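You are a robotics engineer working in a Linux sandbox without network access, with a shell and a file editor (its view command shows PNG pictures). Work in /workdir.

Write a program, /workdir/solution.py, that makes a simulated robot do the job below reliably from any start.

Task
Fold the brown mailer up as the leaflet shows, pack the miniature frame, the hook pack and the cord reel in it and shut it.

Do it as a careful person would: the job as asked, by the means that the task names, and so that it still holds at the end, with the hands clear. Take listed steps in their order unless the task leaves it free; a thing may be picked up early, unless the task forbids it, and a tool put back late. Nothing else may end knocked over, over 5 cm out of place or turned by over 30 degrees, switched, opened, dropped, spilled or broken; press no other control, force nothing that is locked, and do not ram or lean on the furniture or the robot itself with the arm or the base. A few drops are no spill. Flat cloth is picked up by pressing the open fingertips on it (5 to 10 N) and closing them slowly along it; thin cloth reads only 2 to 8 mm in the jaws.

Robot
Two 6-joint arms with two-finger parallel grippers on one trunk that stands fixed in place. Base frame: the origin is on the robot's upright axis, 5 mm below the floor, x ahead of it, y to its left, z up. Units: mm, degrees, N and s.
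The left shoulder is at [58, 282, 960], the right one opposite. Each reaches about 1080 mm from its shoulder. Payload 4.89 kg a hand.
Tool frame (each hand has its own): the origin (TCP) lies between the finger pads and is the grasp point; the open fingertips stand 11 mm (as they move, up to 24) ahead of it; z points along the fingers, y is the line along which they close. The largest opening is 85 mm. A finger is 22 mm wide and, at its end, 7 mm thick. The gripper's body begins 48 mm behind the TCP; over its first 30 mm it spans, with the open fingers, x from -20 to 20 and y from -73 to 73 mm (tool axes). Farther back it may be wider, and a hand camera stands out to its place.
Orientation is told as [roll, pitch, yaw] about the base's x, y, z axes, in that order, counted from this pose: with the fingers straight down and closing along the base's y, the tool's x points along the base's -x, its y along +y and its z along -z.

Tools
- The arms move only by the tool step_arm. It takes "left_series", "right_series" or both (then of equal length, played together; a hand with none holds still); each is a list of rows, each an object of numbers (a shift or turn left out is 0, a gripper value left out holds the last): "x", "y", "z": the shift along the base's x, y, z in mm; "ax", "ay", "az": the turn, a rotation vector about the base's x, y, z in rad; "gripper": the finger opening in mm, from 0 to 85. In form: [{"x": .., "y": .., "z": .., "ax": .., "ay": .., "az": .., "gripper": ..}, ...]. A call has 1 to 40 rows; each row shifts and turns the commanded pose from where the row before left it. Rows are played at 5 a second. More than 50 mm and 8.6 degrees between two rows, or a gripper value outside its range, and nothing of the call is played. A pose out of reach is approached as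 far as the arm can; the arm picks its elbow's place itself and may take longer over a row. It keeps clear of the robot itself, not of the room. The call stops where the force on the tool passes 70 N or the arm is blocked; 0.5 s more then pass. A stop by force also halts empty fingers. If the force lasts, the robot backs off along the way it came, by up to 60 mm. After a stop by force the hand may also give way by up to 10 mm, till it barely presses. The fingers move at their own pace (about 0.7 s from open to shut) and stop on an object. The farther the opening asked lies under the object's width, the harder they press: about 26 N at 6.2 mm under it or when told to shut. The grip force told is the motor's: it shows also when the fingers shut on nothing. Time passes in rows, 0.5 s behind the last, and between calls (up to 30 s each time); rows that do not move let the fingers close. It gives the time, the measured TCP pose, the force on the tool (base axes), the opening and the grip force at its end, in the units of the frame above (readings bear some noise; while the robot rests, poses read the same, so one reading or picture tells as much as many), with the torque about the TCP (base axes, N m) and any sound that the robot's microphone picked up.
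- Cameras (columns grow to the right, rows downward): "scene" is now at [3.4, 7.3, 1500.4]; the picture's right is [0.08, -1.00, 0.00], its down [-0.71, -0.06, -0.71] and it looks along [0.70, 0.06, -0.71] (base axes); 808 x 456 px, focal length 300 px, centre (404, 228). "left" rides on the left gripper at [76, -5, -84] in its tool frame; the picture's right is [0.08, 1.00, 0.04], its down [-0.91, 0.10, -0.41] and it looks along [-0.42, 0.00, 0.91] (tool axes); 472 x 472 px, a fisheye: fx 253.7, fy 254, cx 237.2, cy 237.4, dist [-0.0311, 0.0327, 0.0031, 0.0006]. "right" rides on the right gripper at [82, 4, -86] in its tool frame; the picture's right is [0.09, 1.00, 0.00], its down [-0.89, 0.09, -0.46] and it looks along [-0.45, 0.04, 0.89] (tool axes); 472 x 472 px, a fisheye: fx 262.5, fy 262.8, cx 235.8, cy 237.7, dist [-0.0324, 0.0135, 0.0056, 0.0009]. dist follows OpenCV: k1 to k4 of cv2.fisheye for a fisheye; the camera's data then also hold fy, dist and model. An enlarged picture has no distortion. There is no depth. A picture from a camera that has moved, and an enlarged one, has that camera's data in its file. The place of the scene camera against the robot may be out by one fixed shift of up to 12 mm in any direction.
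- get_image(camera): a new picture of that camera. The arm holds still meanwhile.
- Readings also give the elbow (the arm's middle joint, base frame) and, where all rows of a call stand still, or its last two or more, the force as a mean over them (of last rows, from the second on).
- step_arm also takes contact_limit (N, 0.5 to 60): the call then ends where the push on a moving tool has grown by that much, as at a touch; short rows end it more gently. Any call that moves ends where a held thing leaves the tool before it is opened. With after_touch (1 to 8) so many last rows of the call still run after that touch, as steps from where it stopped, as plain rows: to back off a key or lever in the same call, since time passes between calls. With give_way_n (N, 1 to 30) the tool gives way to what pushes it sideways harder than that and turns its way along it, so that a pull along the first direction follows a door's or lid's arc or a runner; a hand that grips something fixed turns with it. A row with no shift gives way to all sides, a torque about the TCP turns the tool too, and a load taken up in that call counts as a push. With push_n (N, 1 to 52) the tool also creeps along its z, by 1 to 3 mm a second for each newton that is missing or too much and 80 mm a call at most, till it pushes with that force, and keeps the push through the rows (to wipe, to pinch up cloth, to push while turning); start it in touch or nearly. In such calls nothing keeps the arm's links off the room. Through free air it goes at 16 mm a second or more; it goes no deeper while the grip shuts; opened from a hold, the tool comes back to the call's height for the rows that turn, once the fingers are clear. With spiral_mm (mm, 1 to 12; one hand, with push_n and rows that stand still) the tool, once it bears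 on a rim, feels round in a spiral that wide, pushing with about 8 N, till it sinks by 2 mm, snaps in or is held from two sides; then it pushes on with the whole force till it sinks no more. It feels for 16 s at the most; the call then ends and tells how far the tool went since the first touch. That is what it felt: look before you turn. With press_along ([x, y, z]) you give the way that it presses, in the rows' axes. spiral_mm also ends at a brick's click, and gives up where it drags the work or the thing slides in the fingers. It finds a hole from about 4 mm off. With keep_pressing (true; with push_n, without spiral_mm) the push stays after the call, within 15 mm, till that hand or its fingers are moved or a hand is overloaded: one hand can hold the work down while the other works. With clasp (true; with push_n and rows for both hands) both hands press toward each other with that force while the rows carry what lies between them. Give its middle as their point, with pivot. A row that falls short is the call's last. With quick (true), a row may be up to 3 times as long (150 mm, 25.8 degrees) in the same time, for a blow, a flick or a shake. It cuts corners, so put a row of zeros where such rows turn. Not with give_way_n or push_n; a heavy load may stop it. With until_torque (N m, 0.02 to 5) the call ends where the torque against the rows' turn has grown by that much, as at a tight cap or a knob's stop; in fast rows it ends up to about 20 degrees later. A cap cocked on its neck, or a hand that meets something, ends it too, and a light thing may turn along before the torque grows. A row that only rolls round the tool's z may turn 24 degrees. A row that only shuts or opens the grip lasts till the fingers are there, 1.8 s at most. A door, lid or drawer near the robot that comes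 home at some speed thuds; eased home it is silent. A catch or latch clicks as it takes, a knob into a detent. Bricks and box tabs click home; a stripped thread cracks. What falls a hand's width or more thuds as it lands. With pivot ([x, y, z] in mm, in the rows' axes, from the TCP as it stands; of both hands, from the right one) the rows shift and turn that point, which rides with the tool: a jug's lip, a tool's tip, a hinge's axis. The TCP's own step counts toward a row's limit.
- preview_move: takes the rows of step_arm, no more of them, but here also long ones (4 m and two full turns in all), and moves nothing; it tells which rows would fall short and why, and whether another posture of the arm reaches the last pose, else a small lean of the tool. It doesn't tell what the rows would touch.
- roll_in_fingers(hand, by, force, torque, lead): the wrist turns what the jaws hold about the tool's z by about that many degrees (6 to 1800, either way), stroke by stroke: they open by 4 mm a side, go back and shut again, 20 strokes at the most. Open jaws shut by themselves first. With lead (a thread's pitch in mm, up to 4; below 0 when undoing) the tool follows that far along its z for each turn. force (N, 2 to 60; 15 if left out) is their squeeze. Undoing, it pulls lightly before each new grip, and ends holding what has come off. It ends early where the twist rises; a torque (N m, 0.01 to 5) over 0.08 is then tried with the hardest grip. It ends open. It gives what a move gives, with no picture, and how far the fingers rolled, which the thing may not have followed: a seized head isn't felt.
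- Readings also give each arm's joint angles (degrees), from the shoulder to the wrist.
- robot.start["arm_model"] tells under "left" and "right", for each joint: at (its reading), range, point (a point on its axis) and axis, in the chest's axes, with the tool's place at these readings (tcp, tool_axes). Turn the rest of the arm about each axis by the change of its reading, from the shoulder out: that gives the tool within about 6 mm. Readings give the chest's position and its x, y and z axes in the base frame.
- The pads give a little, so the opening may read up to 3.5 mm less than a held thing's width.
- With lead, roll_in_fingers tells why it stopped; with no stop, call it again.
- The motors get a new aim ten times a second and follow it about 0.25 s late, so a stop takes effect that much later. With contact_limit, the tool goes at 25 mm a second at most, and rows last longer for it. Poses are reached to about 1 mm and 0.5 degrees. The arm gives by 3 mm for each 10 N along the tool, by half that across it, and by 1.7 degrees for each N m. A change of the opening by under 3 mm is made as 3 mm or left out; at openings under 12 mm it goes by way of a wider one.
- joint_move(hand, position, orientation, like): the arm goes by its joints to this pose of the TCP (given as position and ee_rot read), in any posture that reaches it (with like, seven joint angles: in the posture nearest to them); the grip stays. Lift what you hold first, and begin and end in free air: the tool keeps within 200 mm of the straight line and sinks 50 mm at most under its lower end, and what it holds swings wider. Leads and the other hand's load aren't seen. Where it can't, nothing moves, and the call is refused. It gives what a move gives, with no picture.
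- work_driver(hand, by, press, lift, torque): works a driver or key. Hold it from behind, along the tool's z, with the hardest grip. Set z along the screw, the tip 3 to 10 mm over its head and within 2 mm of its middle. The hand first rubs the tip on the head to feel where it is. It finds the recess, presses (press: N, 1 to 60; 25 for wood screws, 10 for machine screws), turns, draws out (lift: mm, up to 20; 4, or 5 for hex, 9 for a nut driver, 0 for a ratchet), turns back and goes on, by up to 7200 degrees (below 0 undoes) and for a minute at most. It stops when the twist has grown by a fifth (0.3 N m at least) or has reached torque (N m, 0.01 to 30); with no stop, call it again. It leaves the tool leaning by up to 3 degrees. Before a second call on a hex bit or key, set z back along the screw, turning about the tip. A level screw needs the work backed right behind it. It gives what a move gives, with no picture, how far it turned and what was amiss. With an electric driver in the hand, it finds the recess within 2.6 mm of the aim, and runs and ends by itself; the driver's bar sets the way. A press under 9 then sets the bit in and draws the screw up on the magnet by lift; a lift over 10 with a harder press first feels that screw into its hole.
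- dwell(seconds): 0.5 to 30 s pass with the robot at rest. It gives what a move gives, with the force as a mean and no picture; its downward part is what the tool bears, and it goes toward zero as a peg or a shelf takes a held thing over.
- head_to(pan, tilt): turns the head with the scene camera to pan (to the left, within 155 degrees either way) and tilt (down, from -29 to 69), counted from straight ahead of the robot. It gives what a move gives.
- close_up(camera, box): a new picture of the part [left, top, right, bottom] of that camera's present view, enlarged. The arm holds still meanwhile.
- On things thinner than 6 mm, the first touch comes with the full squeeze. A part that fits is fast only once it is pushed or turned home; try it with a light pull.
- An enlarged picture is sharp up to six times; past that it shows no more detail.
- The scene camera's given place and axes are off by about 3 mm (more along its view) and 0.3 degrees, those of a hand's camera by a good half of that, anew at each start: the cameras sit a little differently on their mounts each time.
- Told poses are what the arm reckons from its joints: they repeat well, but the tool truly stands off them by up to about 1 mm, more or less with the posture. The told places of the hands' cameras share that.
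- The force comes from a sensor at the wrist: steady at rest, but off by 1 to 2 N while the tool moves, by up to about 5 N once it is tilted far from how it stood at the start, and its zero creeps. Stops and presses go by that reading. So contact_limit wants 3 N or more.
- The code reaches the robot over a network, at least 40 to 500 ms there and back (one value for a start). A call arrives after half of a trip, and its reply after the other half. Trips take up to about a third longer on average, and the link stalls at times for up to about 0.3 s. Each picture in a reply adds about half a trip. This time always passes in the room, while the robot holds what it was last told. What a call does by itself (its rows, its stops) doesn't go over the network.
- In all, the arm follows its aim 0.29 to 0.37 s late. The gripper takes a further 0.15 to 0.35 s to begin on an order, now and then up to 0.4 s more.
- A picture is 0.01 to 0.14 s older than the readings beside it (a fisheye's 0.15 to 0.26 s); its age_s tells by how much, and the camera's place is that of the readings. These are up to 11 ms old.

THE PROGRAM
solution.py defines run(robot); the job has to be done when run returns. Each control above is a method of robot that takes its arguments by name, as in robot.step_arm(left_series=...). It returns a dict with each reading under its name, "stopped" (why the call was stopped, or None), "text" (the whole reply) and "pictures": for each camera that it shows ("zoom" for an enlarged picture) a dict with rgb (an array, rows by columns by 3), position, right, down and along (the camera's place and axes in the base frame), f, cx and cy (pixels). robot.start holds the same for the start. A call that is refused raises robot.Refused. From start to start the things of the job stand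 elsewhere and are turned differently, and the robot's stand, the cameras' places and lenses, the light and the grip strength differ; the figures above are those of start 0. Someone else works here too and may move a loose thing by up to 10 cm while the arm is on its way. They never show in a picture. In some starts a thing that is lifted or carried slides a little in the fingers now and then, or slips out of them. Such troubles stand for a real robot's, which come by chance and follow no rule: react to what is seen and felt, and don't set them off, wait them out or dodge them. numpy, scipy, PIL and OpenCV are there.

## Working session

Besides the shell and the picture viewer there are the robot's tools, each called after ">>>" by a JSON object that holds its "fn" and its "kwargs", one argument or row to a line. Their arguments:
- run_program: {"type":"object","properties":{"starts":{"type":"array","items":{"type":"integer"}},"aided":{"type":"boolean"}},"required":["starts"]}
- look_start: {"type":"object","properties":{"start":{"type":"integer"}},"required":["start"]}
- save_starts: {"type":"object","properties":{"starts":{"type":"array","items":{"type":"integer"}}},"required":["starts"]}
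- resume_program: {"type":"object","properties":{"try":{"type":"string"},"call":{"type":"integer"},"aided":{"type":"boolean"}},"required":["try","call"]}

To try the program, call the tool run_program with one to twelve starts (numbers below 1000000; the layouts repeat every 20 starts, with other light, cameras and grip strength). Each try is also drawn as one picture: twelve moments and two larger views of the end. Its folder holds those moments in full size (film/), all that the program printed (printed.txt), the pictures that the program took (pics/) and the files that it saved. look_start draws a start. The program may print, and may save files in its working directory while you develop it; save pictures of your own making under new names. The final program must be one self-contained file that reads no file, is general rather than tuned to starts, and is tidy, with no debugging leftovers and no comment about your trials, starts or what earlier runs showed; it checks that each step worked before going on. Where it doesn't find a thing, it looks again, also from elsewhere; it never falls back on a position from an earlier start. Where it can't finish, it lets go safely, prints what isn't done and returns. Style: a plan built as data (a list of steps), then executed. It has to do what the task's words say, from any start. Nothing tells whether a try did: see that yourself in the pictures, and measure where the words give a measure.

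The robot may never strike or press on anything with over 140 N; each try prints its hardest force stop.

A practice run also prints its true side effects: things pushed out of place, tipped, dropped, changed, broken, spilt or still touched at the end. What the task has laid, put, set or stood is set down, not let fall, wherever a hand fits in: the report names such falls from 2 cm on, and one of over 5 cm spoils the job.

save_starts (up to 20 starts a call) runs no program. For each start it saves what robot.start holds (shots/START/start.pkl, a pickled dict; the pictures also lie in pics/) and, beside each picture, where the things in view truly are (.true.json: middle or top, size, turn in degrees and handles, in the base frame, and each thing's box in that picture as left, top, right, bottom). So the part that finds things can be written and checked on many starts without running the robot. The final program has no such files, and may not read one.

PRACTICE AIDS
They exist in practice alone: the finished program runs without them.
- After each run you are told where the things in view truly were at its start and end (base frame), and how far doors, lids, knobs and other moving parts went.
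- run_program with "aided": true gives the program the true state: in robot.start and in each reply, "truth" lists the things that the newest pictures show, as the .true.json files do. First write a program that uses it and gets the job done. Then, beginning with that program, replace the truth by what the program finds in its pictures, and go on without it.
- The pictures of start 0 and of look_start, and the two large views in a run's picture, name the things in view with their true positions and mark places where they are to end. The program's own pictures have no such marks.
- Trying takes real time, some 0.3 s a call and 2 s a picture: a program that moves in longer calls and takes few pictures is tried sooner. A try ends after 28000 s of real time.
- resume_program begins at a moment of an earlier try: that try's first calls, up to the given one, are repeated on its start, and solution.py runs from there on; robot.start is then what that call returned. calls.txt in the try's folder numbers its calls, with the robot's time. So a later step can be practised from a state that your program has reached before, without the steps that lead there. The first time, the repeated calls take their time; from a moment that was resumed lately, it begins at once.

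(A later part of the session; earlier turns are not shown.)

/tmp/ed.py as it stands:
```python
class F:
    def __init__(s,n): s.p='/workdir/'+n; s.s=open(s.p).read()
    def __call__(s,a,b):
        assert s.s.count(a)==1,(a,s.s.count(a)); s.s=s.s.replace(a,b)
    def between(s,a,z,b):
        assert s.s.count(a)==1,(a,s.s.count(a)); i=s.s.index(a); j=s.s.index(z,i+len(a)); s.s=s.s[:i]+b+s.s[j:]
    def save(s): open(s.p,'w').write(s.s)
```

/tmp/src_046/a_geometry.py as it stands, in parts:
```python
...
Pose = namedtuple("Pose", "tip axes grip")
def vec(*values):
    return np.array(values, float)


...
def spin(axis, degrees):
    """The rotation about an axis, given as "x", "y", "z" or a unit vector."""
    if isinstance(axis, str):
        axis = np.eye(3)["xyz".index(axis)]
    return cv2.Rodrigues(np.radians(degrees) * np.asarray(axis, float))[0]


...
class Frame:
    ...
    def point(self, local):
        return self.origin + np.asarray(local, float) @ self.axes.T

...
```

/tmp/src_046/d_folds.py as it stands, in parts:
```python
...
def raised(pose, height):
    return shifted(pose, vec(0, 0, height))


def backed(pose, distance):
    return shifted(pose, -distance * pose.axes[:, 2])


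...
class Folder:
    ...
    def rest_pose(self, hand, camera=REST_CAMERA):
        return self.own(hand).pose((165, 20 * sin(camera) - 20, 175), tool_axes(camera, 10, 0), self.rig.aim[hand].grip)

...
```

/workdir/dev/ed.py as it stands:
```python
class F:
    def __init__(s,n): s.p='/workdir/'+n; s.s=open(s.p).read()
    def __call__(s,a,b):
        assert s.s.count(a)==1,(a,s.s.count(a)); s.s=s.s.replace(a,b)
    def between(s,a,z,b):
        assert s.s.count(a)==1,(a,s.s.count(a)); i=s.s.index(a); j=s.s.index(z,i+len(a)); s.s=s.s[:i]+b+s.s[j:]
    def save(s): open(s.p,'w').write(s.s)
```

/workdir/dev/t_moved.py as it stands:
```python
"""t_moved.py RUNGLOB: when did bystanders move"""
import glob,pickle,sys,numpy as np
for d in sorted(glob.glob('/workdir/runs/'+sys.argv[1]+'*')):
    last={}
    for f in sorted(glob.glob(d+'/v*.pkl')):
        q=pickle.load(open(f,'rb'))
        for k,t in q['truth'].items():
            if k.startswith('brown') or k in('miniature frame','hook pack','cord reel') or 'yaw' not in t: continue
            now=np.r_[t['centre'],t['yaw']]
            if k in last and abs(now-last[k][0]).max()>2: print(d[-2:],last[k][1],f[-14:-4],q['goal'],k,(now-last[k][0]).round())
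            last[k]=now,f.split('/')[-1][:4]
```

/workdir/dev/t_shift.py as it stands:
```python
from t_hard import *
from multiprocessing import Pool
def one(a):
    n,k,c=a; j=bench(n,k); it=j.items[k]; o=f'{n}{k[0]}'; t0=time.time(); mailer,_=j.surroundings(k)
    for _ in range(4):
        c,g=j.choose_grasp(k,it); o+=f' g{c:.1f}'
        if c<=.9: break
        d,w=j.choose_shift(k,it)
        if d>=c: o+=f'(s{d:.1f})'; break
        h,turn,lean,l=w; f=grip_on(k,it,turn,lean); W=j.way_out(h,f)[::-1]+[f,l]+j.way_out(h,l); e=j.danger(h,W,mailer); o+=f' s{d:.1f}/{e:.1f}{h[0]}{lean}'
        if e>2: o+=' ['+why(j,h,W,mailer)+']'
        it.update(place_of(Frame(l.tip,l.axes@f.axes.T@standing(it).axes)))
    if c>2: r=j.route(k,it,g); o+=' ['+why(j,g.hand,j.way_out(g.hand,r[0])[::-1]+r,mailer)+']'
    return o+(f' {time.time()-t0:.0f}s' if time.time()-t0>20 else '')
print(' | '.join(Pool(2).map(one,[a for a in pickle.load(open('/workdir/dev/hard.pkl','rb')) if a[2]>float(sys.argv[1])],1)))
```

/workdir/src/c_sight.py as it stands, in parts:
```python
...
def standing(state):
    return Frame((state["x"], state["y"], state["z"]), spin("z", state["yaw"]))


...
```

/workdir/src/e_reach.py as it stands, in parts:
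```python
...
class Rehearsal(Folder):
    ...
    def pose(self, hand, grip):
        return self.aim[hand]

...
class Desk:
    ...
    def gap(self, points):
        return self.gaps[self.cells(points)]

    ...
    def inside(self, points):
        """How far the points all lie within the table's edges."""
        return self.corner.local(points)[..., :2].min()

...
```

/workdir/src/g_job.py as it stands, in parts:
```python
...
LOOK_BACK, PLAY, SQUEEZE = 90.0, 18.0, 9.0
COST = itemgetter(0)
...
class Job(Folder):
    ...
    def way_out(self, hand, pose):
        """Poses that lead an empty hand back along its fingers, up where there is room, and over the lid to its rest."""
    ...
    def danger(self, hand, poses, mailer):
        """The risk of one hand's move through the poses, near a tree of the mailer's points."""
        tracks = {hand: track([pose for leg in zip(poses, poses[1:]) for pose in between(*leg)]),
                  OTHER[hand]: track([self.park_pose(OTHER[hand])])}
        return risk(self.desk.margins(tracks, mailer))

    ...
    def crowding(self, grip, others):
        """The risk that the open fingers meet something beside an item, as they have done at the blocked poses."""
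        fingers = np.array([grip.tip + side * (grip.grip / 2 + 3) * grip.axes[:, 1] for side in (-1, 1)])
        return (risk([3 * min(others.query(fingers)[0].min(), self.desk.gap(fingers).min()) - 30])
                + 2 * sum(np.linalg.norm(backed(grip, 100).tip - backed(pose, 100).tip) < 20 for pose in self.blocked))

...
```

View /workdir/dev/m.png

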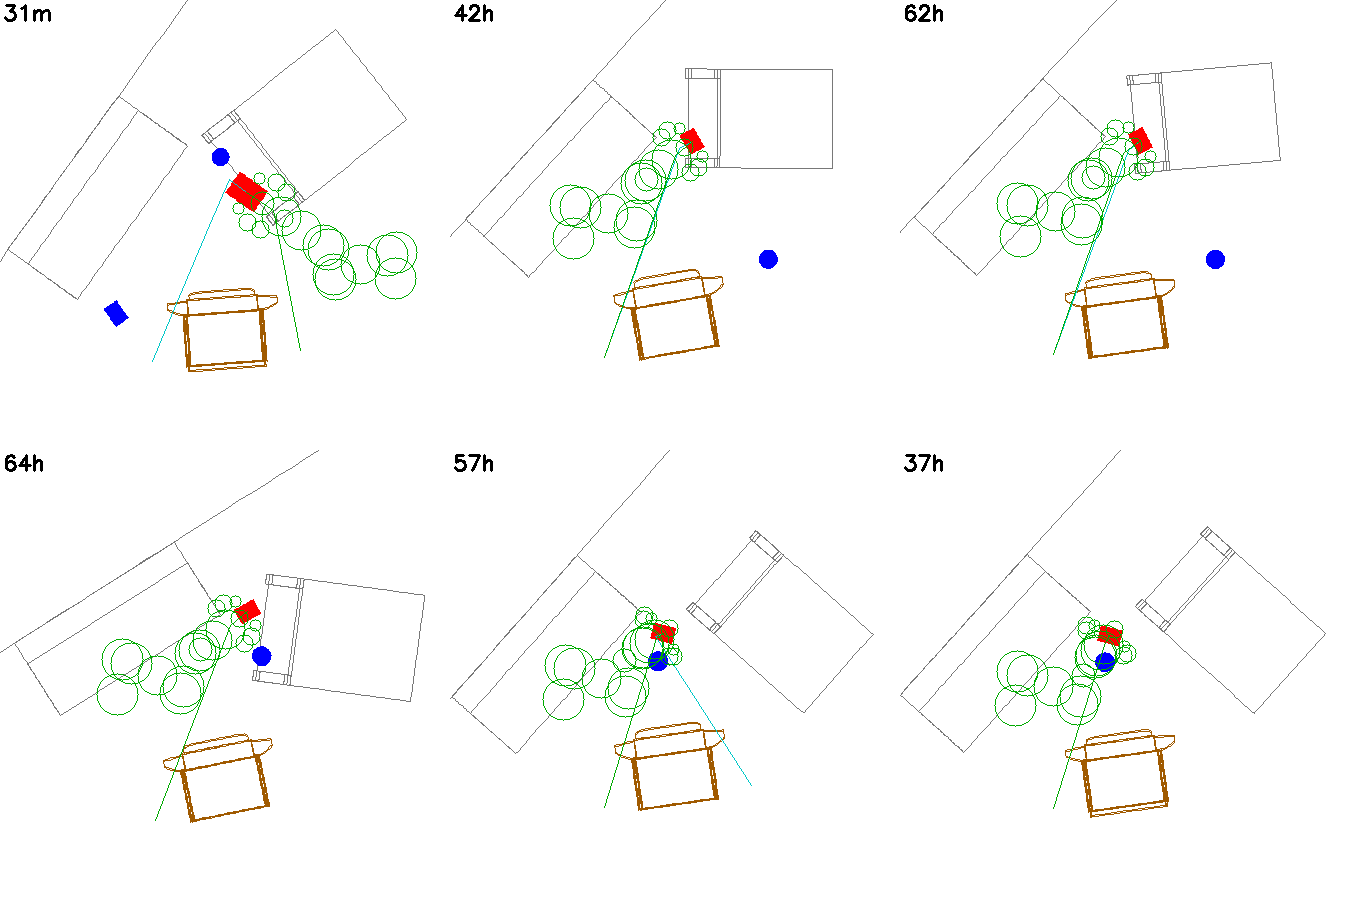

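```bash
cd /workdir && cat > /tmp/e6.py <<'E'
from ed import F
f=F('src/g_job.py')
f.between('''        """Poses that lead an empty hand back''','''        return [clear, high] +''','''        """Poses that lead an empty hand back along its fingers, up where there is room, and over the lid to its rest."""
        clear, above = backed(pose, LOOK_BACK), raised(self.rest_pose(hand), 70)._replace(grip=pose.grip)
        overhead = vec(*clear.tip[:2], above.tip[2])
        tops = np.array([overhead + share * (above.tip - overhead) + (0, aside, 0) for aside in (0, 50, -50, 100, -100) for share in (0.2, 0)])
        ways = np.vstack([np.linspace(tops, clear.tip, 4)[1:3], np.linspace(tops, above.tip, 12)[:6]])
        off_lid = np.linalg.norm((tops - standing(self.mailer).point((0, 100, 0)))[:, :2], axis=1) - 110
        room = np.vstack([self.desk.gap(ways), self.desk.gap(ways - 100 * pose.axes[:, 2]), off_lid]).min(0)
        high = clear._replace(tip=tops[np.minimum(room, 110).argmax()])
''')
f.between('''                cost = self.danger(hand, self.way_out(hand, grip)[::-1] + [grip], mailer)''','''        for toward, distance''','''                way = self.way_out(hand, grip)[::-1] + [grip]
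                awkward = self.crowding(grip, others) + abs(lean) / 300 + (grip.grip - PLAY - item["width"]) / 100
                grips.append((awkward + self.danger(hand, way, mailer), awkward, way, hand, turn, lean))
''')
f.between('''            for cost, first, hand, *hold in''','''                ways.append''','''            for _, awkward, way, hand, *hold in sorted(grips, key=COST)[:6]:
                last = Pose(way[-1].tip + shift, spin("z", turn) @ way[-1].axes, way[-1].grip)
                cost = awkward + self.danger(hand, way + [last] + self.way_out(hand, last), mailer) + self.crowding(last, others)
''')
f("options.append((cost + min(after, 1 + after / 3), way))","options.append((np.hypot(cost, min(after, 1 + after / 3)) + 0.2, way))")
f("if cost < min(6, *map(COST, options)):","if cost + 0.25 < min(6, *map(COST, options)):")
f.save()
E
PYTHONPATH=/tmp python3 /tmp/e6.py; cd dev; export OMP_NUM_THREADS=1; time timeout 570 python3 t_shift.py 2.1
```

```text
0h g15.9 s1.9/1.0l22 g1.2(s1.3) | 2h g5.8 s1.9/1.2l-28 g0.7 | 3h g7.3 s1.6/0.7l-28 g1.1 s0.9/0.2l22 g0.6 25s | 3c g2.1 s1.2/0.9r22 g0.2 | 4h g2.2 s1.8/1.3l32 g0.4 | 4c g1.8 s0.7/0.4l32 g0.2 | 5c g3.4 s1.6/1.3r22 g0.2 30s | 7h g2.3 s1.6/1.0l22 g0.7 | 11m g2.5(s2.6) [obs:cam4@8 obs:knB0@6] | 12c g6.8 s1.5/1.0l32 g0.6 | 20h g17.1 s1.7/0.7l22 g1.1(s1.2) | 23m g2.5 s2.4/1.9l32 g0.5 | 23h g13.5 s1.6/1.0r-54 g0.4 | 23c g2.6 s1.6/1.3r22 g0.3 | 24c g3.3 s0.9/0.5l32 g0.2 | 25c g4.9 s2.1/1.8r22 g0.1 23s | 27h g2.0 s1.4/0.8l12 g0.7 | 31m g5.8 s2.1/1.5l32 g1.1(s1.4) | 32c g8.3 s2.0/1.7l32 g0.3 | 37h g3.8 s2.8/1.2l12 g3.1(s5.7) [far14 obs:knA12@3 lid:box7@11] | 40h g19.1 s1.6/0.7l22 g1.0 s0.9/0.6r-15 g0.4 | 42h g39.5 s3.0/1.9l22 g2.3 s1.4/0.5l-15 g1.0 s0.9/0.2l-15 g0.5 31s | 43m g2.2 s2.1/1.6l-28 g0.5 | 43h g6.1 s1.3/0.8r-54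 g0.3 | 43c g1.7 s1.1/0.8r22 g0.2 | 45c g3.8 s1.7/1.3r-54 g0.2 | 47h g2.3 s1.9/1.1l12 g1.1 s0.8/0.2l-54 g0.1 | 51m g2.7 s2.2/1.5l-28 g1.0(s1.0) | 52c g9.4 s1.4/1.1l32 g0.2 | 57h g4.6 s3.1/1.5l12 g3.8(s6.2) [obs:knA12@3 lid:knuckle13@3] | 60h g17.6 s1.8/0.9l22 g1.1(s1.2) | 62h g39.5 s2.9/1.8l22 g2.2 s1.4/0.4l-15 g1.0 s0.7/0.2l-15 g0.4 27s | 63m g3.4 s2.8/2.0l12 g0.4 | 63h g5.2 s1.6/1.0r-54 g0.3 | 64h g3.1 s2.4/2.0l32 g0.5 | 64c g2.1 s1.1/0.7l32 g0.2 | 65c g4.4 s2.3/2.0r22 [obs:knA12@4] g0.4
real	4m29.075s
user	8m50.968s
sys	0m1.328s
```

```bash
cd /workdir && cat > /tmp/e7.py <<'E'
from ed import F
f=F('src/g_job.py')
f('''            if min(others.query(trail)[0].min(), self.desk.gap(trail).min(), self.desk.inside(trail)) <''','''            off_box = np.linalg.norm(trail - standing(self.mailer).origin, axis=1).min() - 115
            if min(others.query(trail[-1])[0], off_box, self.desk.gap(trail).min(), self.desk.inside(trail)) <''')
f("[raised(first, 5), raised(last, 5), last]), step=12, holding=True)","[raised(first, 22), raised(last, 22), last]), step=12, holding=True)")
f.save()
E
PYTHONPATH=/tmp python3 /tmp/e7.py; cd dev; sed -i "s/if a\[2\]>float(sys.argv\[1\])\]/if (a[2]>float(sys.argv[1]) if len(sys.argv)<3 else f'{a[0]}{a[1][0]}' in sys.argv)]/" t_shift.py; export OMP_NUM_THREADS=1; python3 t_shift.py 37h 57h 64h 60h 62h 31m; cd ..; dev/b.sh 0 "" "" 3
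```

```text
31m g5.8 s2.1/1.5l32 g1.1(s1.4) | 37h g3.8 s2.2/1.3l12 g1.2 s0.7/0.2l-41 g0.1 | 57h g4.6 s2.6/1.5l-15 g1.5 s0.9/0.3l-41 g0.1 | 60h g17.6 s1.8/0.9l22 g1.1(s1.2) | 62h g39.5 s2.9/1.8l22 g2.2 s1.4/0.4l-15 g1.0 s0.7/0.2l-15 g0.4 27s | 64h g3.1 s2.4/2.0l32 g0.5
```

>>> {"fn": "run_program", "kwargs": {
  "starts": [60,62,64,57,31,85,83,91],
  "aided": true
}}

```text
start 60: the program ran to its end; ended at 1028 s after 475 calls; force stops 0; side effects: none; picture: runs/047_start60/film.png
truly, at the start (base frame, mm): brown mailer middle [646.0, -76.0, 747.0], turned -53.0 degrees; miniature frame middle [610.0, 229.0, 753.0], turned 172.0 degrees; brown mailer inside top [650.0, -74.0, 748.0], turned -53.0 degrees; hook pack middle [958.0, -1.0, 754.0], turned 97.0 degrees; cord reel middle [869.0, 109.0, 755.0], turned -75.0 degrees; mailer leaflet middle [866.0, 290.0, 878.0], turned -39.0 degrees; door lever middle [613.0, 671.0, 1026.0], turned to -0.0 degrees (shut 0.0, open 40.0); brown mailer right front ear middle [648.0, -213.0, 747.0], turned to -0.0 degrees (shut 90.0, open 0.0); brown mailer right inner wall middle [752.0, -215.0, 747.0], turned to 0.0 degrees (shut 90.0, open 0.0); brown mailer right wall top middle [734.0, -191.0, 747.0], turned to 0.0 degrees (shut 90.0, open 0.0); left brass clasp middle [831.0, -209.0, 786.0], turned to 80.0 degrees (shut 0.0, open 80.0); light switch rocker middle [910.0, 385.0, 1198.0], turned to 7.0 degrees (shut -7.0, open 7.0); brown mailer right outer wall middle [716.0, -168.0, 747.0], turned to -0.0 degrees (shut 90.0, open 0.0); brown mailer front wall middle [581.0, -126.0, 747.0], turned to 0.0 degrees (shut 90.0, open 0.0); right brass clasp middle [890.0, -312.0, 786.0], turned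 to 80.0 degrees (shut 0.0, open 80.0); brown mailer left lid wing middle [720.0, 101.0, 747.0], turned to 0.0 degrees (shut 90.0, open 0.0)
truly, at the end (base frame, mm): brown mailer middle [583.0, -30.0, 747.0], turned -58.0 degrees; miniature frame middle [564.0, 8.0, 756.0], turned -150.0 degrees; brown mailer inside top [586.0, -28.0, 748.0], turned -58.0 degrees; hook pack middle [620.0, -40.0, 757.0], turned 32.0 degrees; cord reel middle [577.0, -63.0, 758.0], turned 47.0 degrees; door lever middle [613.0, 671.0, 1026.0], turned to -0.0 degrees (shut 0.0, open 40.0)
truly, parts that move: door lever turns from 0 (shut) to 40 (open) degrees: -0 at the start, -0 to -0 on the way, -0 at the end; brown mailer right front ear turns from 90 (shut) to 0 (open) degrees: -0 at the start, -3.4 to 166.4 on the way, 89.5 at the end; brown mailer right inner wall turns from 90 (shut) to 0 (open) degrees: 0 at the start, 0 to 110.9 on the way, 85.7 at the end; brown mailer right wall top turns from 90 (shut) to 0 (open) degrees: 0 at the start, 0 to 98.8 on the way, 93.5 at the end; left brass clasp turns from 0 (shut) to 80 (open) degrees: 80 at the start, 80 to 80 on the way, 80 at the end; light switch rocker turns from -7 (shut) to 7 (open) degrees: 7 at the start, 7 to 7 on the way, 7 at the end; brown mailer right outer wall turns from 90 (shut) to 0 (open) degrees: -0 at the start, -0 to 90.7 on the way, 89.5 at the end; brown mailer front wall turns from 90 (shut) to 0 (open) degrees: 0 at the start, 0 to 136.2 on the way, 89.3 at the end
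Trying to pack the cord reel: the left jaws read 33 mm, not 35 to 48

start 62: the program ran to its end; ended at 985 s after 465 calls; force stops 0; side effects: none; picture: runs/047_start62/film.png
truly, at the start (base frame, mm): brown mailer middle [530.0, 49.0, 751.0], turned -65.0 degrees; miniature frame middle [613.0, 271.0, 757.0], turned -90.0 degrees; brown mailer inside top [534.0, 51.0, 752.0], turned -65.0 degrees; hook pack middle [934.0, -1.0, 758.0], turned -151.0 degrees; cord reel middle [673.0, -167.0, 758.0], turned 129.0 degrees; brown mailer right inner wall middle [605.0, -109.0, 751.0], turned to 0.0 degrees (shut 90.0, open 0.0); brown mailer right wall top middle [592.0, -82.0, 751.0], turned to 0.0 degrees (shut 90.0, open 0.0); brown mailer right outer wall middle [579.0, -55.0, 751.0], turned to -0.0 degrees (shut 90.0, open 0.0); brown mailer right front ear middle [503.0, -85.0, 751.0], turned to -0.0 degrees (shut 90.0, open 0.0); door lever middle [626.0, 685.0, 1030.0], turned to -0.0 degrees (shut 0.0, open 40.0); brown mailer right back ear middle [651.0, -16.0, 751.0], turned to 0.0 degrees (shut 90.0, open 0.0); light switch rocker middle [902.0, 379.0, 1202.0], turned to 7.0 degrees (shut -7.0, open 7.0); brown mailer left lid wing middle [639.0, 206.0, 751.0], turned to 0.0 degrees (shut 90.0, open 0.0); mailer leaflet middle [852.0, 287.0, 882.0], turned -43.0 degrees; brown mailer left back ear middle [557.0, 183.0, 751.0], turned to 0.0 degrees (shut 90.0, open 0.0); left brass clasp middle [914.0, -333.0, 789.0], turned to 80.0 degrees (shut 0.0, open 80.0)
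truly, at the end (base frame, mm): brown mailer middle [524.0, 29.0, 751.0], turned -83.0 degrees; miniature frame middle [519.0, 69.0, 760.0], turned 7.0 degrees; brown mailer inside top [528.0, 29.0, 752.0], turned -83.0 degrees; hook pack middle [552.0, 3.0, 761.0], turned -172.0 degrees; cord reel middle [502.0, 2.0, 761.0], turned 46.0 degrees; door lever middle [626.0, 685.0, 1030.0], turned to -0.0 degrees (shut 0.0, open 40.0); brown mailer left wall top middle [513.0, 113.0, 804.0], turned to 92.6 degrees (shut 90.0, open 0.0); brown mailer left front ear middle [482.0, 109.0, 776.0], turned to 89.5 degrees (shut 90.0, open 0.0); brown mailer left outer wall middle [513.0, 116.0, 778.0], turned to 89.5 degrees (shut 90.0, open 0.0); brown mailer left lid wing middle [514.0, 104.0, 784.0], turned to 93.5 degrees (shut 90.0, open 0.0); brown mailer left inner wall middle [514.0, 109.0, 778.0], turned to 86.6 degrees (shut 90.0, open 0.0); brown mailer left back ear middle [545.0, 117.0, 776.0], turned to 89.5 degrees (shut 90.0, open 0.0)
truly, parts that move: brown mailer right inner wall turns from 90 (shut) to 0 (open) degrees: 0 at the start, 0 to 111 on the way, 86.5 at the end; brown mailer right wall top turns from 90 (shut) to 0 (open) degrees: 0 at the start, 0 to 99 on the way, 92.7 at the end; brown mailer right outer wall turns from 90 (shut) to 0 (open) degrees: -0 at the start, -0 to 90.6 on the way, 89.5 at the end; brown mailer right front ear turns from 90 (shut) to 0 (open) degrees: -0 at the start, -5 to 163 on the way, 89.5 at the end; door lever turns from 0 (shut) to 40 (open) degrees: -0 at the start, -0 to -0 on the way, -0 at the end; brown mailer right back ear turns from 90 (shut) to 0 (open) degrees: 0 at the start, -68.4 to 162.4 on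 the way, 89.5 at the end; light switch rocker turns from -7 (shut) to 7 (open) degrees: 7 at the start, 7 to 7 on the way, 7 at the end; brown mailer left lid wing turns from 90 (shut) to 0 (open) degrees: 0 at the start, -0.1 to 159.5 on the way, 93.5 at the end

start 64: the program ran to its end; ended at 1160 s after 545 calls; force stops 0; side effects: none; picture: runs/047_start64/film.png
truly, at the start (base frame, mm): brown mailer middle [530.0, -78.0, 738.0], turned -40.0 degrees; miniature frame middle [511.0, 159.0, 745.0], turned 23.0 degrees; brown mailer inside top [533.0, -75.0, 740.0], turned -40.0 degrees; hook pack middle [887.0, -161.0, 746.0], turned -60.0 degrees; cord reel middle [789.0, -192.0, 746.0], turned 148.0 degrees; brown mailer right front ear middle [561.0, -211.0, 738.0], turned to -0.0 degrees (shut 90.0, open 0.0); brown mailer left lid wing middle [563.0, 111.0, 738.0], turned to 0.0 degrees (shut 90.0, open 0.0); brown mailer right inner wall middle [663.0, -190.0, 738.0], turned to 0.0 degrees (shut 90.0, open 0.0); brown mailer right wall top middle [641.0, -171.0, 738.0], turned to 0.0 degrees (shut 90.0, open 0.0); brown mailer right outer wall middle [618.0, -152.0, 738.0], turned to -0.0 degrees (shut 90.0, open 0.0); box frame door middle [845.0, -228.0, 920.0], turned to 105.0 degrees (shut 0.0, open 105.0); brown mailer lid middle [636.0, 48.0, 738.0], turned to -0.0 degrees (shut 90.0, open 0.0); brown mailer tuck flap middle [686.0, 107.0, 738.0], turned to -0.0 degrees (shut 90.0, open 0.0); brown mailer left back ear middle [499.0, 55.0, 738.0], turned to 0.0 degrees (shut 90.0, open 0.0); brown mailer front wall middle [477.0, -141.0, 738.0], turned to 0.0 degrees (shut 90.0, open 0.0); brown mailer back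 wall middle [584.0, -14.0, 738.0], turned to -0.0 degrees (shut 90.0, open 0.0)
truly, at the end (base frame, mm): brown mailer middle [501.0, -116.0, 738.0], turned -77.0 degrees; miniature frame middle [497.0, -77.0, 748.0], turned 7.0 degrees; brown mailer inside top [504.0, -115.0, 740.0], turned -77.0 degrees; hook pack middle [531.0, -137.0, 749.0], turned 14.0 degrees; cord reel middle [482.0, -146.0, 749.0], turned -157.0 degrees; brown mailer right wall top middle [520.0, -199.0, 791.0], turned to 92.9 degrees (shut 90.0, open 0.0); brown mailer right lid wing middle [517.0, -189.0, 772.0], turned to 96.7 degrees (shut 90.0, open 0.0); brown mailer right outer wall middle [521.0, -202.0, 765.0], turned to 89.5 degrees (shut 90.0, open 0.0); brown mailer right inner wall middle [519.0, -195.0, 765.0], turned to 86.3 degrees (shut 90.0, open 0.0); door lever middle [735.0, 568.0, 1018.0], turned to -0.0 degrees (shut 0.0, open 40.0); brown mailer tuck flap middle [448.0, -128.0, 768.0], turned to 90.2 degrees (shut 90.0, open 0.0); brown mailer front wall middle [445.0, -129.0, 765.0], turned to 89.2 degrees (shut 90.0, open 0.0); brown mailer lid middle [501.0, -116.0, 791.0], turned to 89.3 degrees (shut 90.0, open 0.0)
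truly, parts that move: brown mailer right front ear turns from 90 (shut) to 0 (open) degrees: -0 at the start, -5.8 to 164.4 on the way, 89.5 at the end; brown mailer left lid wing turns from 90 (shut) to 0 (open) degrees: 0 at the start, 0 to 164.2 on the way, 95.7 at the end; brown mailer right inner wall turns from 90 (shut) to 0 (open) degrees: 0 at the start, 0 to 116.7 on the way, 86.3 at the end; brown mailer right wall top turns from 90 (shut) to 0 (open) degrees: 0 at the start, 0 to 99 on the way, 92.9 at the end; brown mailer right outer wall turns from 90 (shut) to 0 (open) degrees: -0 at the start, -0 to 90.6 on the way, 89.5 at the end; box frame door turns from 0 (shut) to 105 (open) degrees: 105 at the start, 105 to 105 on the way, 105 at the end; brown mailer lid turns from 90 (shut) to 0 (open) degrees: -0 at the start, -57.1 to 89.3 on the way, 89.3 at the end; brown mailer tuck flap turns from 90 (shut) to 0 (open) degrees: -0 at the start, -19.9 to 110.6 on the way, 90.2 at the end
Trying to pack the hook pack: the left jaws read 25 mm, not 27 to 48
Trying to pack the cord reel: stopped in row 20 (left hand): the held thing left the tool; the commanded pose is now the measured one
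Trying to pack the cord reel: stopped in row 19 (left hand): the held thing left the tool; the commanded pose is now the measured one

start 57: the program ran to its end; ended at 991 s after 488 calls; force stops 0; side effects: none; picture: runs/047_start57/film.png
truly, at the start (base frame, mm): brown mailer middle [554.0, -61.0, 743.0], turned -15.0 degrees; miniature frame middle [495.0, 229.0, 750.0], turned -132.0 degrees; brown mailer inside top [555.0, -57.0, 745.0], turned -15.0 degrees; hook pack middle [837.0, -46.0, 751.0], turned 76.0 degrees; cord reel middle [778.0, -35.0, 750.0], turned 37.0 degrees; brown mailer left lid wing middle [504.0, 124.0, 743.0], turned to 0.0 degrees (shut 90.0, open 0.0); brown mailer tuck flap middle [617.0, 173.0, 743.0], turned to -0.0 degrees (shut 90.0, open 0.0); brown mailer front wall middle [533.0, -141.0, 743.0], turned to 0.0 degrees (shut 90.0, open 0.0); brown mailer lid middle [597.0, 98.0, 743.0], turned to -0.0 degrees (shut 90.0, open 0.0); brown mailer right front ear middle [639.0, -168.0, 743.0], turned to -0.0 degrees (shut 90.0, open 0.0); brown mailer left front ear middle [427.0, -111.0, 743.0], turned to -0.0 degrees (shut 90.0, open 0.0); brown mailer left back ear middle [470.0, 47.0, 743.0], turned to 0.0 degrees (shut 90.0, open 0.0); mailer leaflet middle [791.0, 215.0, 874.0], turned -43.0 degrees; brown mailer back wall middle [576.0, 20.0, 743.0], turned to -0.0 degrees (shut 90.0, open 0.0); brown mailer right outer wall middle [665.0, -91.0, 743.0], turned to -0.0 degrees (shut 90.0, open 0.0); brown mailer left outer wall middle [443.0, -31.0, 743.0], turned to -0.0 degrees (shut 90.0, open 0.0)
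truly, at the end (base frame, mm): brown mailer middle [511.0, -66.0, 743.0], turned -79.0 degrees; miniature frame middle [508.0, -27.0, 753.0], turned -171.0 degrees; brown mailer inside top [515.0, -66.0, 745.0], turned -79.0 degrees; hook pack middle [540.0, -91.0, 754.0], turned 11.0 degrees; cord reel middle [493.0, -94.0, 753.0], turned 139.0 degrees; door lever middle [546.0, 634.0, 1022.0], turned to -0.0 degrees (shut 0.0, open 40.0); brown mailer right wall top middle [527.0, -150.0, 796.0], turned to 92.5 degrees (shut 90.0, open 0.0); brown mailer right front ear middle [495.0, -156.0, 769.0], turned to 89.5 degrees (shut 90.0, open 0.0); brown mailer right outer wall middle [527.0, -153.0, 770.0], turned to 89.5 degrees (shut 90.0, open 0.0); brown mailer right lid wing middle [525.0, -140.0, 775.0], turned to 95.6 degrees (shut 90.0, open 0.0); brown mailer right inner wall middle [526.0, -146.0, 770.0], turned to 86.7 degrees (shut 90.0, open 0.0); left brass clasp middle [685.0, -407.0, 783.0], turned to 80.0 degrees (shut 0.0, open 80.0); brown mailer right back ear middle [558.0, -144.0, 768.0], turned to 89.5 degrees (shut 90.0, open 0.0); brown mailer front wall middle [455.0, -77.0, 770.0], turned to 89.4 degrees (shut 90.0, open 0.0)
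truly, parts that move: brown mailer left lid wing turns from 90 (shut) to 0 (open) degrees: 0 at the start, 0 to 163.9 on the way, 96.1 at the end; brown mailer tuck flap turns from 90 (shut) to 0 (open) degrees: -0 at the start, -21.4 to 111 on the way, 88.5 at the end; brown mailer front wall turns from 90 (shut) to 0 (open) degrees: 0 at the start, 0 to 137.6 on the way, 89.4 at the end; brown mailer lid turns from 90 (shut) to 0 (open) degrees: -0 at the start, -58.2 to 91 on the way, 91 at the end; brown mailer right front ear turns from 90 (shut) to 0 (open) degrees: -0 at the start, -6.1 to 163.4 on the way, 89.5 at the end; brown mailer left front ear turns from 90 (shut) to 0 (open) degrees: -0 at the start, -6.1 to 159.6 on the way, 89.5 at the end; brown mailer left back ear turns from 90 (shut) to 0 (open) degrees: 0 at the start, -62.1 to 164.4 on the way, 89.5 at the end; brown mailer back wall turns from 90 (shut) to 0 (open) degrees: -0 at the start, -0 to 155.8 on the way, 91 at the end
Trying to slide the mailer to the table's edge: the mailer is not where it should be
Trying to lock the left inner wall: the tabs did not click home

start 31: the program ran to its end; ended at 1042 s after 460 calls; force stops 0; side effects: none; picture: runs/047_start31/film.png
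truly, at the start (base frame, mm): brown mailer middle [584.0, 81.0, 750.0], turned -12.0 degrees; miniature frame middle [823.0, 116.0, 757.0], turned -125.0 degrees; brown mailer inside top [585.0, 85.0, 752.0], turned -12.0 degrees; hook pack middle [553.0, 406.0, 758.0], turned -145.0 degrees; cord reel middle [901.0, 174.0, 758.0], turned -48.0 degrees; brown mailer front wall middle [566.0, 0.0, 750.0], turned to 0.0 degrees (shut 90.0, open 0.0); brown mailer right front ear middle [673.0, -22.0, 750.0], turned to -0.0 degrees (shut 90.0, open 0.0); brown mailer left front ear middle [459.0, 25.0, 750.0], turned to -0.0 degrees (shut 90.0, open 0.0); brown mailer right outer wall middle [696.0, 56.0, 750.0], turned to -0.0 degrees (shut 90.0, open 0.0); brown mailer left outer wall middle [471.0, 106.0, 750.0], turned to -0.0 degrees (shut 90.0, open 0.0); left brass clasp middle [794.0, -65.0, 789.0], turned to 80.0 degrees (shut 0.0, open 80.0); light switch rocker middle [823.0, 550.0, 1202.0], turned to 7.0 degrees (shut -7.0, open 7.0); brown mailer right wall top middle [725.0, 50.0, 750.0], turned to 0.0 degrees (shut 90.0, open 0.0); brown mailer left wall top middle [442.0, 112.0, 750.0], turned to 0.0 degrees (shut 90.0, open 0.0); brown mailer right inner wall middle [754.0, 44.0, 750.0], turned to 0.0 degrees (shut 90.0, open 0.0); brown mailer back wall middle [601.0, 162.0, 750.0], turned to -0.0 degrees (shut 90.0, open 0.0)
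truly, at the end (base frame, mm): brown mailer middle [531.0, 126.0, 750.0], turned -86.0 degrees; miniature frame middle [529.0, 161.0, 760.0], turned 7.0 degrees; brown mailer inside top [535.0, 126.0, 752.0], turned -86.0 degrees; hook pack middle [510.0, 91.0, 761.0], turned -176.0 degrees; cord reel middle [561.0, 100.0, 761.0], turned -2.0 degrees; brown mailer left wall top middle [524.0, 211.0, 803.0], turned to 93.5 degrees (shut 90.0, open 0.0); brown mailer left front ear middle [492.0, 208.0, 776.0], turned to 89.5 degrees (shut 90.0, open 0.0); brown mailer left outer wall middle [524.0, 214.0, 777.0], turned to 89.5 degrees (shut 90.0, open 0.0); brown mailer left lid wing middle [525.0, 201.0, 783.0], turned to 93.6 degrees (shut 90.0, open 0.0); brown mailer left inner wall middle [524.0, 207.0, 777.0], turned to 85.7 degrees (shut 90.0, open 0.0); brown mailer left back ear middle [555.0, 213.0, 775.0], turned to 89.5 degrees (shut 90.0, open 0.0); brown mailer lid middle [532.0, 126.0, 802.0], turned to 90.7 degrees (shut 90.0, open 0.0); brown mailer tuck flap middle [477.0, 122.0, 777.0], turned to 88.8 degrees (shut 90.0, open 0.0); brown mailer front wall middle [474.0, 121.0, 776.0], turned to 89.6 degrees (shut 90.0, open 0.0)
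truly, parts that move: brown mailer front wall turns from 90 (shut) to 0 (open) degrees: 0 at the start, 0 to 136 on the way, 89.6 at the end; brown mailer right front ear turns from 90 (shut) to 0 (open) degrees: -0 at the start, -2.9 to 163.8 on the way, 89.5 at the end; brown mailer left front ear turns from 90 (shut) to 0 (open) degrees: -0 at the start, -2.9 to 162.4 on the way, 89.5 at the end; brown mailer right outer wall turns from 90 (shut) to 0 (open) degrees: -0 at the start, -0 to 90.5 on the way, 89.5 at the end; brown mailer left outer wall turns from 90 (shut) to 0 (open) degrees: -0 at the start, -0 to 90.5 on the way, 89.5 at the end; left brass clasp turns from 0 (shut) to 80 (open) degrees: 80 at the start, 80 to 80 on the way, 80 at the end; light switch rocker turns from -7 (shut) to 7 (open) degrees: 7 at the start, 7 to 7 on the way, 7 at the end; brown mailer right wall top turns from 90 (shut) to 0 (open) degrees: 0 at the start, 0 to 98.8 on the way, 90.2 at the end
Trying to slide the mailer to the table's edge: the mailer is not where it should be
Trying to pack the hook pack: the hook pack is not seen in the box

start 85: the program ran to its end; ended at 863 s after 443 calls; force stops 0; side effects: none; picture: runs/047_start85/film.png
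truly, at the start (base frame, mm): brown mailer middle [736.0, -110.0, 746.0], turned -36.0 degrees; miniature frame middle [672.0, 143.0, 753.0], turned 18.0 degrees; brown mailer inside top [738.0, -107.0, 747.0], turned -36.0 degrees; hook pack middle [779.0, 159.0, 752.0], turned -157.0 degrees; cord reel middle [980.0, -50.0, 753.0], turned 81.0 degrees; brown mailer left front ear middle [599.0, -112.0, 746.0], turned to -0.0 degrees (shut 90.0, open 0.0); door lever middle [744.0, 589.0, 1025.0], turned to -0.0 degrees (shut 0.0, open 40.0); brown mailer front wall middle [687.0, -177.0, 746.0], turned to 0.0 degrees (shut 90.0, open 0.0); brown mailer left lid wing middle [755.0, 80.0, 746.0], turned to 0.0 degrees (shut 90.0, open 0.0); brown mailer left outer wall middle [643.0, -43.0, 746.0], turned to -0.0 degrees (shut 90.0, open 0.0); brown mailer left wall top middle [618.0, -25.0, 746.0], turned to 0.0 degrees (shut 90.0, open 0.0); brown mailer right front ear middle [777.0, -241.0, 746.0], turned to -0.0 degrees (shut 90.0, open 0.0); brown mailer left inner wall middle [595.0, -8.0, 746.0], turned to 0.0 degrees (shut 90.0, open 0.0); brown mailer left back ear middle [695.0, 20.0, 746.0], turned to 0.0 degrees (shut 90.0, open 0.0); mailer leaflet middle [971.0, 192.0, 877.0], turned -43.0 degrees; brown mailer right outer wall middle [829.0, -178.0, 746.0], turned to -0.0 degrees (shut 90.0, open 0.0)
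truly, at the end (base frame, mm): brown mailer middle [589.0, -42.0, 746.0], turned -63.0 degrees; miniature frame middle [573.0, -1.0, 756.0], turned -157.0 degrees; brown mailer inside top [592.0, -40.0, 747.0], turned -63.0 degrees; hook pack middle [582.0, -78.0, 755.0], turned -152.0 degrees; cord reel middle [624.0, -50.0, 756.0], turned 109.0 degrees; door lever middle [744.0, 589.0, 1025.0], turned to -0.0 degrees (shut 0.0, open 40.0); door middle [532.0, 785.0, 1003.0], turned to 0.0 degrees (shut 0.0, open 100.0)
truly, parts that move: brown mailer left front ear turns from 90 (shut) to 0 (open) degrees: -0 at the start, -5.7 to 160.4 on the way, 89.5 at the end; door lever turns from 0 (shut) to 40 (open) degrees: -0 at the start, -0 to -0 on the way, -0 at the end; brown mailer front wall turns from 90 (shut) to 0 (open) degrees: 0 at the start, 0 to 137.4 on the way, 89.3 at the end; brown mailer left lid wing turns from 90 (shut) to 0 (open) degrees: 0 at the start, 0 to 160.3 on the way, 91.5 at the end; brown mailer left outer wall turns from 90 (shut) to 0 (open) degrees: -0 at the start, -0 to 90.6 on the way, 89.5 at the end; brown mailer left wall top turns from 90 (shut) to 0 (open) degrees: 0 at the start, 0 to 98.1 on the way, 92.6 at the end; brown mailer right front ear turns from 90 (shut) to 0 (open) degrees: -0 at the start, -5.7 to 165 on the way, 89.5 at the end; brown mailer left inner wall turns from 90 (shut) to 0 (open) degrees: 0 at the start, 0 to 111.2 on the way, 86.7 at the end

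start 83: the program ran to its end; ended at 916 s after 464 calls; force stops 0; side effects: none; picture: runs/047_start83/film.png
truly, at the start (base frame, mm): brown mailer middle [584.0, -111.0, 741.0], turned -58.0 degrees; miniature frame middle [672.0, 177.0, 748.0], turned -51.0 degrees; brown mailer inside top [587.0, -109.0, 742.0], turned -58.0 degrees; hook pack middle [856.0, -100.0, 748.0], turned -119.0 degrees; cord reel middle [808.0, -225.0, 749.0], turned 140.0 degrees; brown mailer left inner wall middle [492.0, 37.0, 741.0], turned to 0.0 degrees (shut 90.0, open 0.0); brown mailer left back ear middle [596.0, 25.0, 741.0], turned to 0.0 degrees (shut 90.0, open 0.0); brown mailer left wall top middle [508.0, 12.0, 741.0], turned to 0.0 degrees (shut 90.0, open 0.0); brown mailer left outer wall middle [523.0, -13.0, 741.0], turned to -0.0 degrees (shut 90.0, open 0.0); brown mailer left lid wing middle [674.0, 58.0, 741.0], turned to 0.0 degrees (shut 90.0, open 0.0); brown mailer right front ear middle [571.0, -247.0, 741.0], turned to -0.0 degrees (shut 90.0, open 0.0); brown mailer right inner wall middle [675.0, -259.0, 741.0], turned to 0.0 degrees (shut 90.0, open 0.0); brown mailer right wall top middle [659.0, -234.0, 741.0], turned to 0.0 degrees (shut 90.0, open 0.0); brown mailer left front ear middle [456.0, -61.0, 741.0], turned to -0.0 degrees (shut 90.0, open 0.0); brown mailer right outer wall middle [644.0, -209.0, 741.0], turned to -0.0 degrees (shut 90.0, open 0.0); box frame door middle [878.0, -256.0, 921.0], turned to 105.0 degrees (shut 0.0, open 105.0)
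truly, at the end (base frame, mm): brown mailer middle [517.0, -66.0, 741.0], turned -72.0 degrees; miniature frame middle [509.0, -24.0, 751.0], turned 15.0 degrees; brown mailer inside top [521.0, -65.0, 742.0], turned -72.0 degrees; hook pack middle [551.0, -85.0, 751.0], turned -162.0 degrees; cord reel middle [501.0, -95.0, 752.0], turned 157.0 degrees; door lever middle [749.0, 550.0, 1020.0], turned to -0.0 degrees (shut 0.0, open 40.0); brown mailer right wall top middle [544.0, -147.0, 794.0], turned to 93.6 degrees (shut 90.0, open 0.0); brown mailer right front ear middle [513.0, -157.0, 766.0], turned to 89.5 degrees (shut 90.0, open 0.0); brown mailer right outer wall middle [545.0, -150.0, 768.0], turned to 89.5 degrees (shut 90.0, open 0.0); brown mailer right lid wing middle [540.0, -137.0, 774.0], turned to 96.0 degrees (shut 90.0, open 0.0); brown mailer right inner wall middle [543.0, -143.0, 767.0], turned to 85.6 degrees (shut 90.0, open 0.0); brown mailer tuck flap middle [466.0, -82.0, 769.0], turned to 89.7 degrees (shut 90.0, open 0.0); door middle [568.0, 775.0, 998.0], turned to 0.0 degrees (shut 0.0, open 100.0); brown mailer front wall middle [463.0, -83.0, 767.0], turned to 89.3 degrees (shut 90.0, open 0.0)
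truly, parts that move: brown mailer left inner wall turns from 90 (shut) to 0 (open) degrees: 0 at the start, 0 to 111.8 on the way, 88.9 at the end; brown mailer left back ear turns from 90 (shut) to 0 (open) degrees: 0 at the start, -66.8 to 161.1 on the way, 89.5 at the end; brown mailer left wall top turns from 90 (shut) to 0 (open) degrees: 0 at the start, 0 to 98.2 on the way, 90.4 at the end; brown mailer left outer wall turns from 90 (shut) to 0 (open) degrees: -0 at the start, -0 to 90.5 on the way, 89.5 at the end; brown mailer left lid wing turns from 90 (shut) to 0 (open) degrees: 0 at the start, 0 to 158.8 on the way, 93 at the end; brown mailer right front ear turns from 90 (shut) to 0 (open) degrees: -0 at the start, -4 to 162.8 on the way, 89.5 at the end; brown mailer right inner wall turns from 90 (shut) to 0 (open) degrees: 0 at the start, 0 to 110.5 on the way, 85.6 at the end; brown mailer right wall top turns from 90 (shut) to 0 (open) degrees: 0 at the start, 0 to 98.9 on the way, 93.6 at the end

start 91: the program ran to its end; ended at 1006 s after 497 calls; force stops 0; side effects: none; picture: runs/047_start91/film.png
truly, at the start (base frame, mm): brown mailer middle [584.0, 81.0, 750.0], turned -12.0 degrees; miniature frame middle [823.0, 116.0, 757.0], turned -125.0 degrees; brown mailer inside top [585.0, 85.0, 752.0], turned -12.0 degrees; hook pack middle [553.0, 406.0, 758.0], turned -145.0 degrees; cord reel middle [901.0, 174.0, 758.0], turned -48.0 degrees; light switch rocker middle [823.0, 550.0, 1202.0], turned to 7.0 degrees (shut -7.0, open 7.0); brown mailer front wall middle [566.0, 0.0, 750.0], turned to 0.0 degrees (shut 90.0, open 0.0); brown mailer right front ear middle [673.0, -22.0, 750.0], turned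 to -0.0 degrees (shut 90.0, open 0.0); brown mailer left front ear middle [459.0, 25.0, 750.0], turned to -0.0 degrees (shut 90.0, open 0.0); door lever middle [510.0, 820.0, 1029.0], turned to -0.0 degrees (shut 0.0, open 40.0); left brass clasp middle [794.0, -65.0, 789.0], turned to 80.0 degrees (shut 0.0, open 80.0); brown mailer right outer wall middle [696.0, 56.0, 750.0], turned to -0.0 degrees (shut 90.0, open 0.0); mailer leaflet middle [793.0, 437.0, 881.0], turned -35.0 degrees; brown mailer left outer wall middle [471.0, 106.0, 750.0], turned to -0.0 degrees (shut 90.0, open 0.0); brown mailer right wall top middle [725.0, 50.0, 750.0], turned to 0.0 degrees (shut 90.0, open 0.0); brown mailer left wall top middle [442.0, 112.0, 750.0], turned to 0.0 degrees (shut 90.0, open 0.0)
truly, at the end (base frame, mm): brown mailer middle [529.0, 130.0, 750.0], turned -84.0 degrees; miniature frame middle [529.0, 169.0, 760.0], turned 1.0 degrees; brown mailer inside top [533.0, 130.0, 752.0], turned -84.0 degrees; hook pack middle [508.0, 97.0, 761.0], turned -174.0 degrees; cord reel middle [553.0, 104.0, 761.0], turned 4.0 degrees; brown mailer left wall top middle [520.0, 214.0, 803.0], turned to 93.0 degrees (shut 90.0, open 0.0); brown mailer left front ear middle [489.0, 211.0, 776.0], turned to 89.5 degrees (shut 90.0, open 0.0); brown mailer left outer wall middle [520.0, 218.0, 777.0], turned to 89.5 degrees (shut 90.0, open 0.0); brown mailer left lid wing middle [522.0, 205.0, 782.0], turned to 95.0 degrees (shut 90.0, open 0.0); brown mailer left inner wall middle [521.0, 211.0, 777.0], turned to 86.2 degrees (shut 90.0, open 0.0); brown mailer left back ear middle [552.0, 217.0, 775.0], turned to 89.5 degrees (shut 90.0, open 0.0); brown mailer lid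 middle [529.0, 130.0, 801.0], turned to 91.1 degrees (shut 90.0, open 0.0); brown mailer front wall middle [472.0, 124.0, 776.0], turned to 89.3 degrees (shut 90.0, open 0.0); brown mailer tuck flap middle [475.0, 124.0, 776.0], turned to 88.4 degrees (shut 90.0, open 0.0); brown mailer back wall middle [584.0, 135.0, 777.0], turned to 91.0 degrees (shut 90.0, open 0.0)
truly, parts that move: light switch rocker turns from -7 (shut) to 7 (open) degrees: 7 at the start, 7 to 7 on the way, 7 at the end; brown mailer front wall turns from 90 (shut) to 0 (open) degrees: 0 at the start, 0 to 136.5 on the way, 89.3 at the end; brown mailer right front ear turns from 90 (shut) to 0 (open) degrees: -0 at the start, -3.9 to 164.1 on the way, 89.9 at the end; brown mailer left front ear turns from 90 (shut) to 0 (open) degrees: -0 at the start, -3.9 to 162.9 on the way, 89.5 at the end; door lever turns from 0 (shut) to 40 (open) degrees: -0 at the start, -0 to -0 on the way, -0 at the end; left brass clasp turns from 0 (shut) to 80 (open) degrees: 80 at the start, 80 to 80 on the way, 80 at the end; brown mailer right outer wall turns from 90 (shut) to 0 (open) degrees: -0 at the start, -0 to 90.6 on the way, 89.5 at the end; brown mailer left outer wall turns from 90 (shut) to 0 (open) degrees: -0 at the start, -0 to 90.5 on the way, 89.5 at the end
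Trying to slide the mailer to the table's edge: the mailer is not where it should be
Trying to lift the back wall: the left jaws read 0 mm, not 2 to 6
Trying to pack the hook pack: the hook pack is not seen in the box
```

```bash
cd /workdir; rm -rf /tmp/src_047; cp -r src /tmp/src_047; (cd dev; python3 t_moved.py 047); for r in runs/047_*; do echo -n "${r: -2} "; grep END $r/log.txt | sed -e "s/'//g" -e 's/.*\(lid: [-0-9]*, tuck: [-0-9]*\).*}/\1/' -e 's/\.0//g'; done; sed -n '/== pack the hook/,/== fold/p' runs/047_start64/log.txt | grep -vE "locate|gather|seek|None None|approach" | cut -c1-130 | head -64
```

```text
31 lid: 91, tuck: 89 [([-35, 0, 11], 0), ([33, -23, 12], 0), ([28, 28, 12], 0)]
57 lid: 91, tuck: 88 [([-39, 4, 11], 0), ([30, 24, 12], 0), ([24, -23, 11], 0)]
60 lid: 91, tuck: 88 [([-42, 4, 11], 0), ([28, 26, 12], 0), ([25, -23, 13], 0)]
62 lid: 90, tuck: 90 [([-40, -0, 11], 0), ([29, 25, 12], 0), ([24, -25, 12], 0)]
64 lid: 89, tuck: 90 [([-39, 5, 11], 0), ([27, 25, 12], 0), ([25, -25, 12], 0)]
83 lid: 90, tuck: 90 [([-42, 5, 12], 0), ([29, 26, 12], 0), ([23, -24, 13], 0)]
85 lid: 91, tuck: 89 [([-44, 4, 12], 0), ([29, -23, 11], 0), ([23, 28, 12], 0)]
91 lid: 91, tuck: 88 [([-39, 4, 11], 0), ([31, -24, 12], 0), ([28, 21, 12], 0)]
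== pack the hook pack None call 304 t 633
  # grasp 3.6 left 180 -32 -1 40
  # shift 2.6 (('left', 10, 32), [-165.0, 95.0])
  # spot hook [ 2. -1.] 0
  # size 1 0
[312] take L(129 370 9|2 -2 -2|61) pack(172 318 9 y19 t0) 
[313] take L(130 371 10|2 -1 -3|25) 
[314] retreat L(129 371 9|1 -1 -3|39) 
[315] retreat L(-164 -42 175|0 0 -1|39) 
== pack the hook pack None call 315 t 663
  # spot hook [-17.   6.] 45
  # grasp 31.1 right 0 22 -1 40
  # shift 4.3 (('left', 300, 32), [-113.0, 65.0])
  # spot hook [ 3. -4.] 2
  # size 2 0
  # grasp 5.3 left 0 30 -1 100
  # shift 2.6 (('left', 350, 32), [-95.0, 165.0])
  # spot hook [ 2. -3.] 0
  # size 2 1
[349] take L(173 319 8|1 -1 -3|60) 
[350] take L(173 320 10|2 -1 -2|35) pack(172 319 9 y14 t0) 
[351] set_nearer L(-6 261 10|2 -1 0|35) pack(-8 261 9 y16 t0) 
[352] set_nearer L(-165 -43 175|0 0 -1|53) 
  # grasp 0.6 left 0 22 -1 40
  # spot hook [ 2. -1.] 0
  # size 1 0
[360] take L(-7 261 6|1 -1 -2|53) 
[361] take L(-7 262 7|0 -1 -2|33) 
[362] pack L(28 -9 75|0 -1 0|33) pack(29 -9 77 y91 t0) 
[363] set_down L(27 25 34|1 -1 0|33) pack(28 25 35 y91 t0) 
[364] set_down L(27 25 10|1 -1 1|33) pack(28 25 12 y91 t0) 
[365] set_down L(28 25 9|0 0 0|40) 
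[366] pack L(28 25 35|1 -1 0|40) 
[367] pack L(27 -20 121|0 -1 0|40) 
[368] pack L(-166 -43 175|0 -1 -1|40) 
  # spot hook [ 6. -4.] -2
  # spot hook [5. 3.] 1
== pack the cord reel None call 371 t 786
  # grasp 2.4 left 90 22 -1 40
  # shift 1.2 (('left', 90, 32), [-95.0, 165.0])
  # spot cord [ 1. -4.] 32
  # size -2 2
[379] take L(138 268 9|2 0 -2|63) 
[380] take L(138 268 8|1 0 -3|42) 
[381] set_nearer L(-43 213 24|1 0 -1|35) reel(-47 216 9 y224 t0) ['stopped in row 20 (left hand): the held thing left the tool; th
[382] retreat L(-43 213 24|1 -1 -3|49) 
[383] retreat L(-163 -43 174|0 0 0|49) 
== pack the cord reel None call 383 t 832
  # spot cord [ 1. -0.] 34
  # spot cord [8. 2.] 34
  # grasp 0.2 left 225 -12 -1 40
  # spot cord [0. 1.] 34
  # size -2 0
[409] take L(-46 215 5|0 0 -1|60) 
[410] take L(-46 214 7|0 0 -1|42) reel(-45 214 9 y224 t0) 
[411] pack L(-205 -4 46|-1 0 -1|34) reel(-204 35 9 y223 t0) ['stopped in row 19 (left hand): the held thing left the tool; the com
[412] retreat L(-205 -4 45|0 0 -1|48) 
[413] retreat L(-162 -43 175|0 -1 -1|48) 
== pack the cord reel None call 413 t 890
  # spot cord [0. 0.] 35
  # spot cord [-0. -0.] 35
  # spot cord [-0.  1.] 35
  # grasp 0.1 left 135 8 -1.0 40
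  # spot cord [ 1. -0.] 35
```

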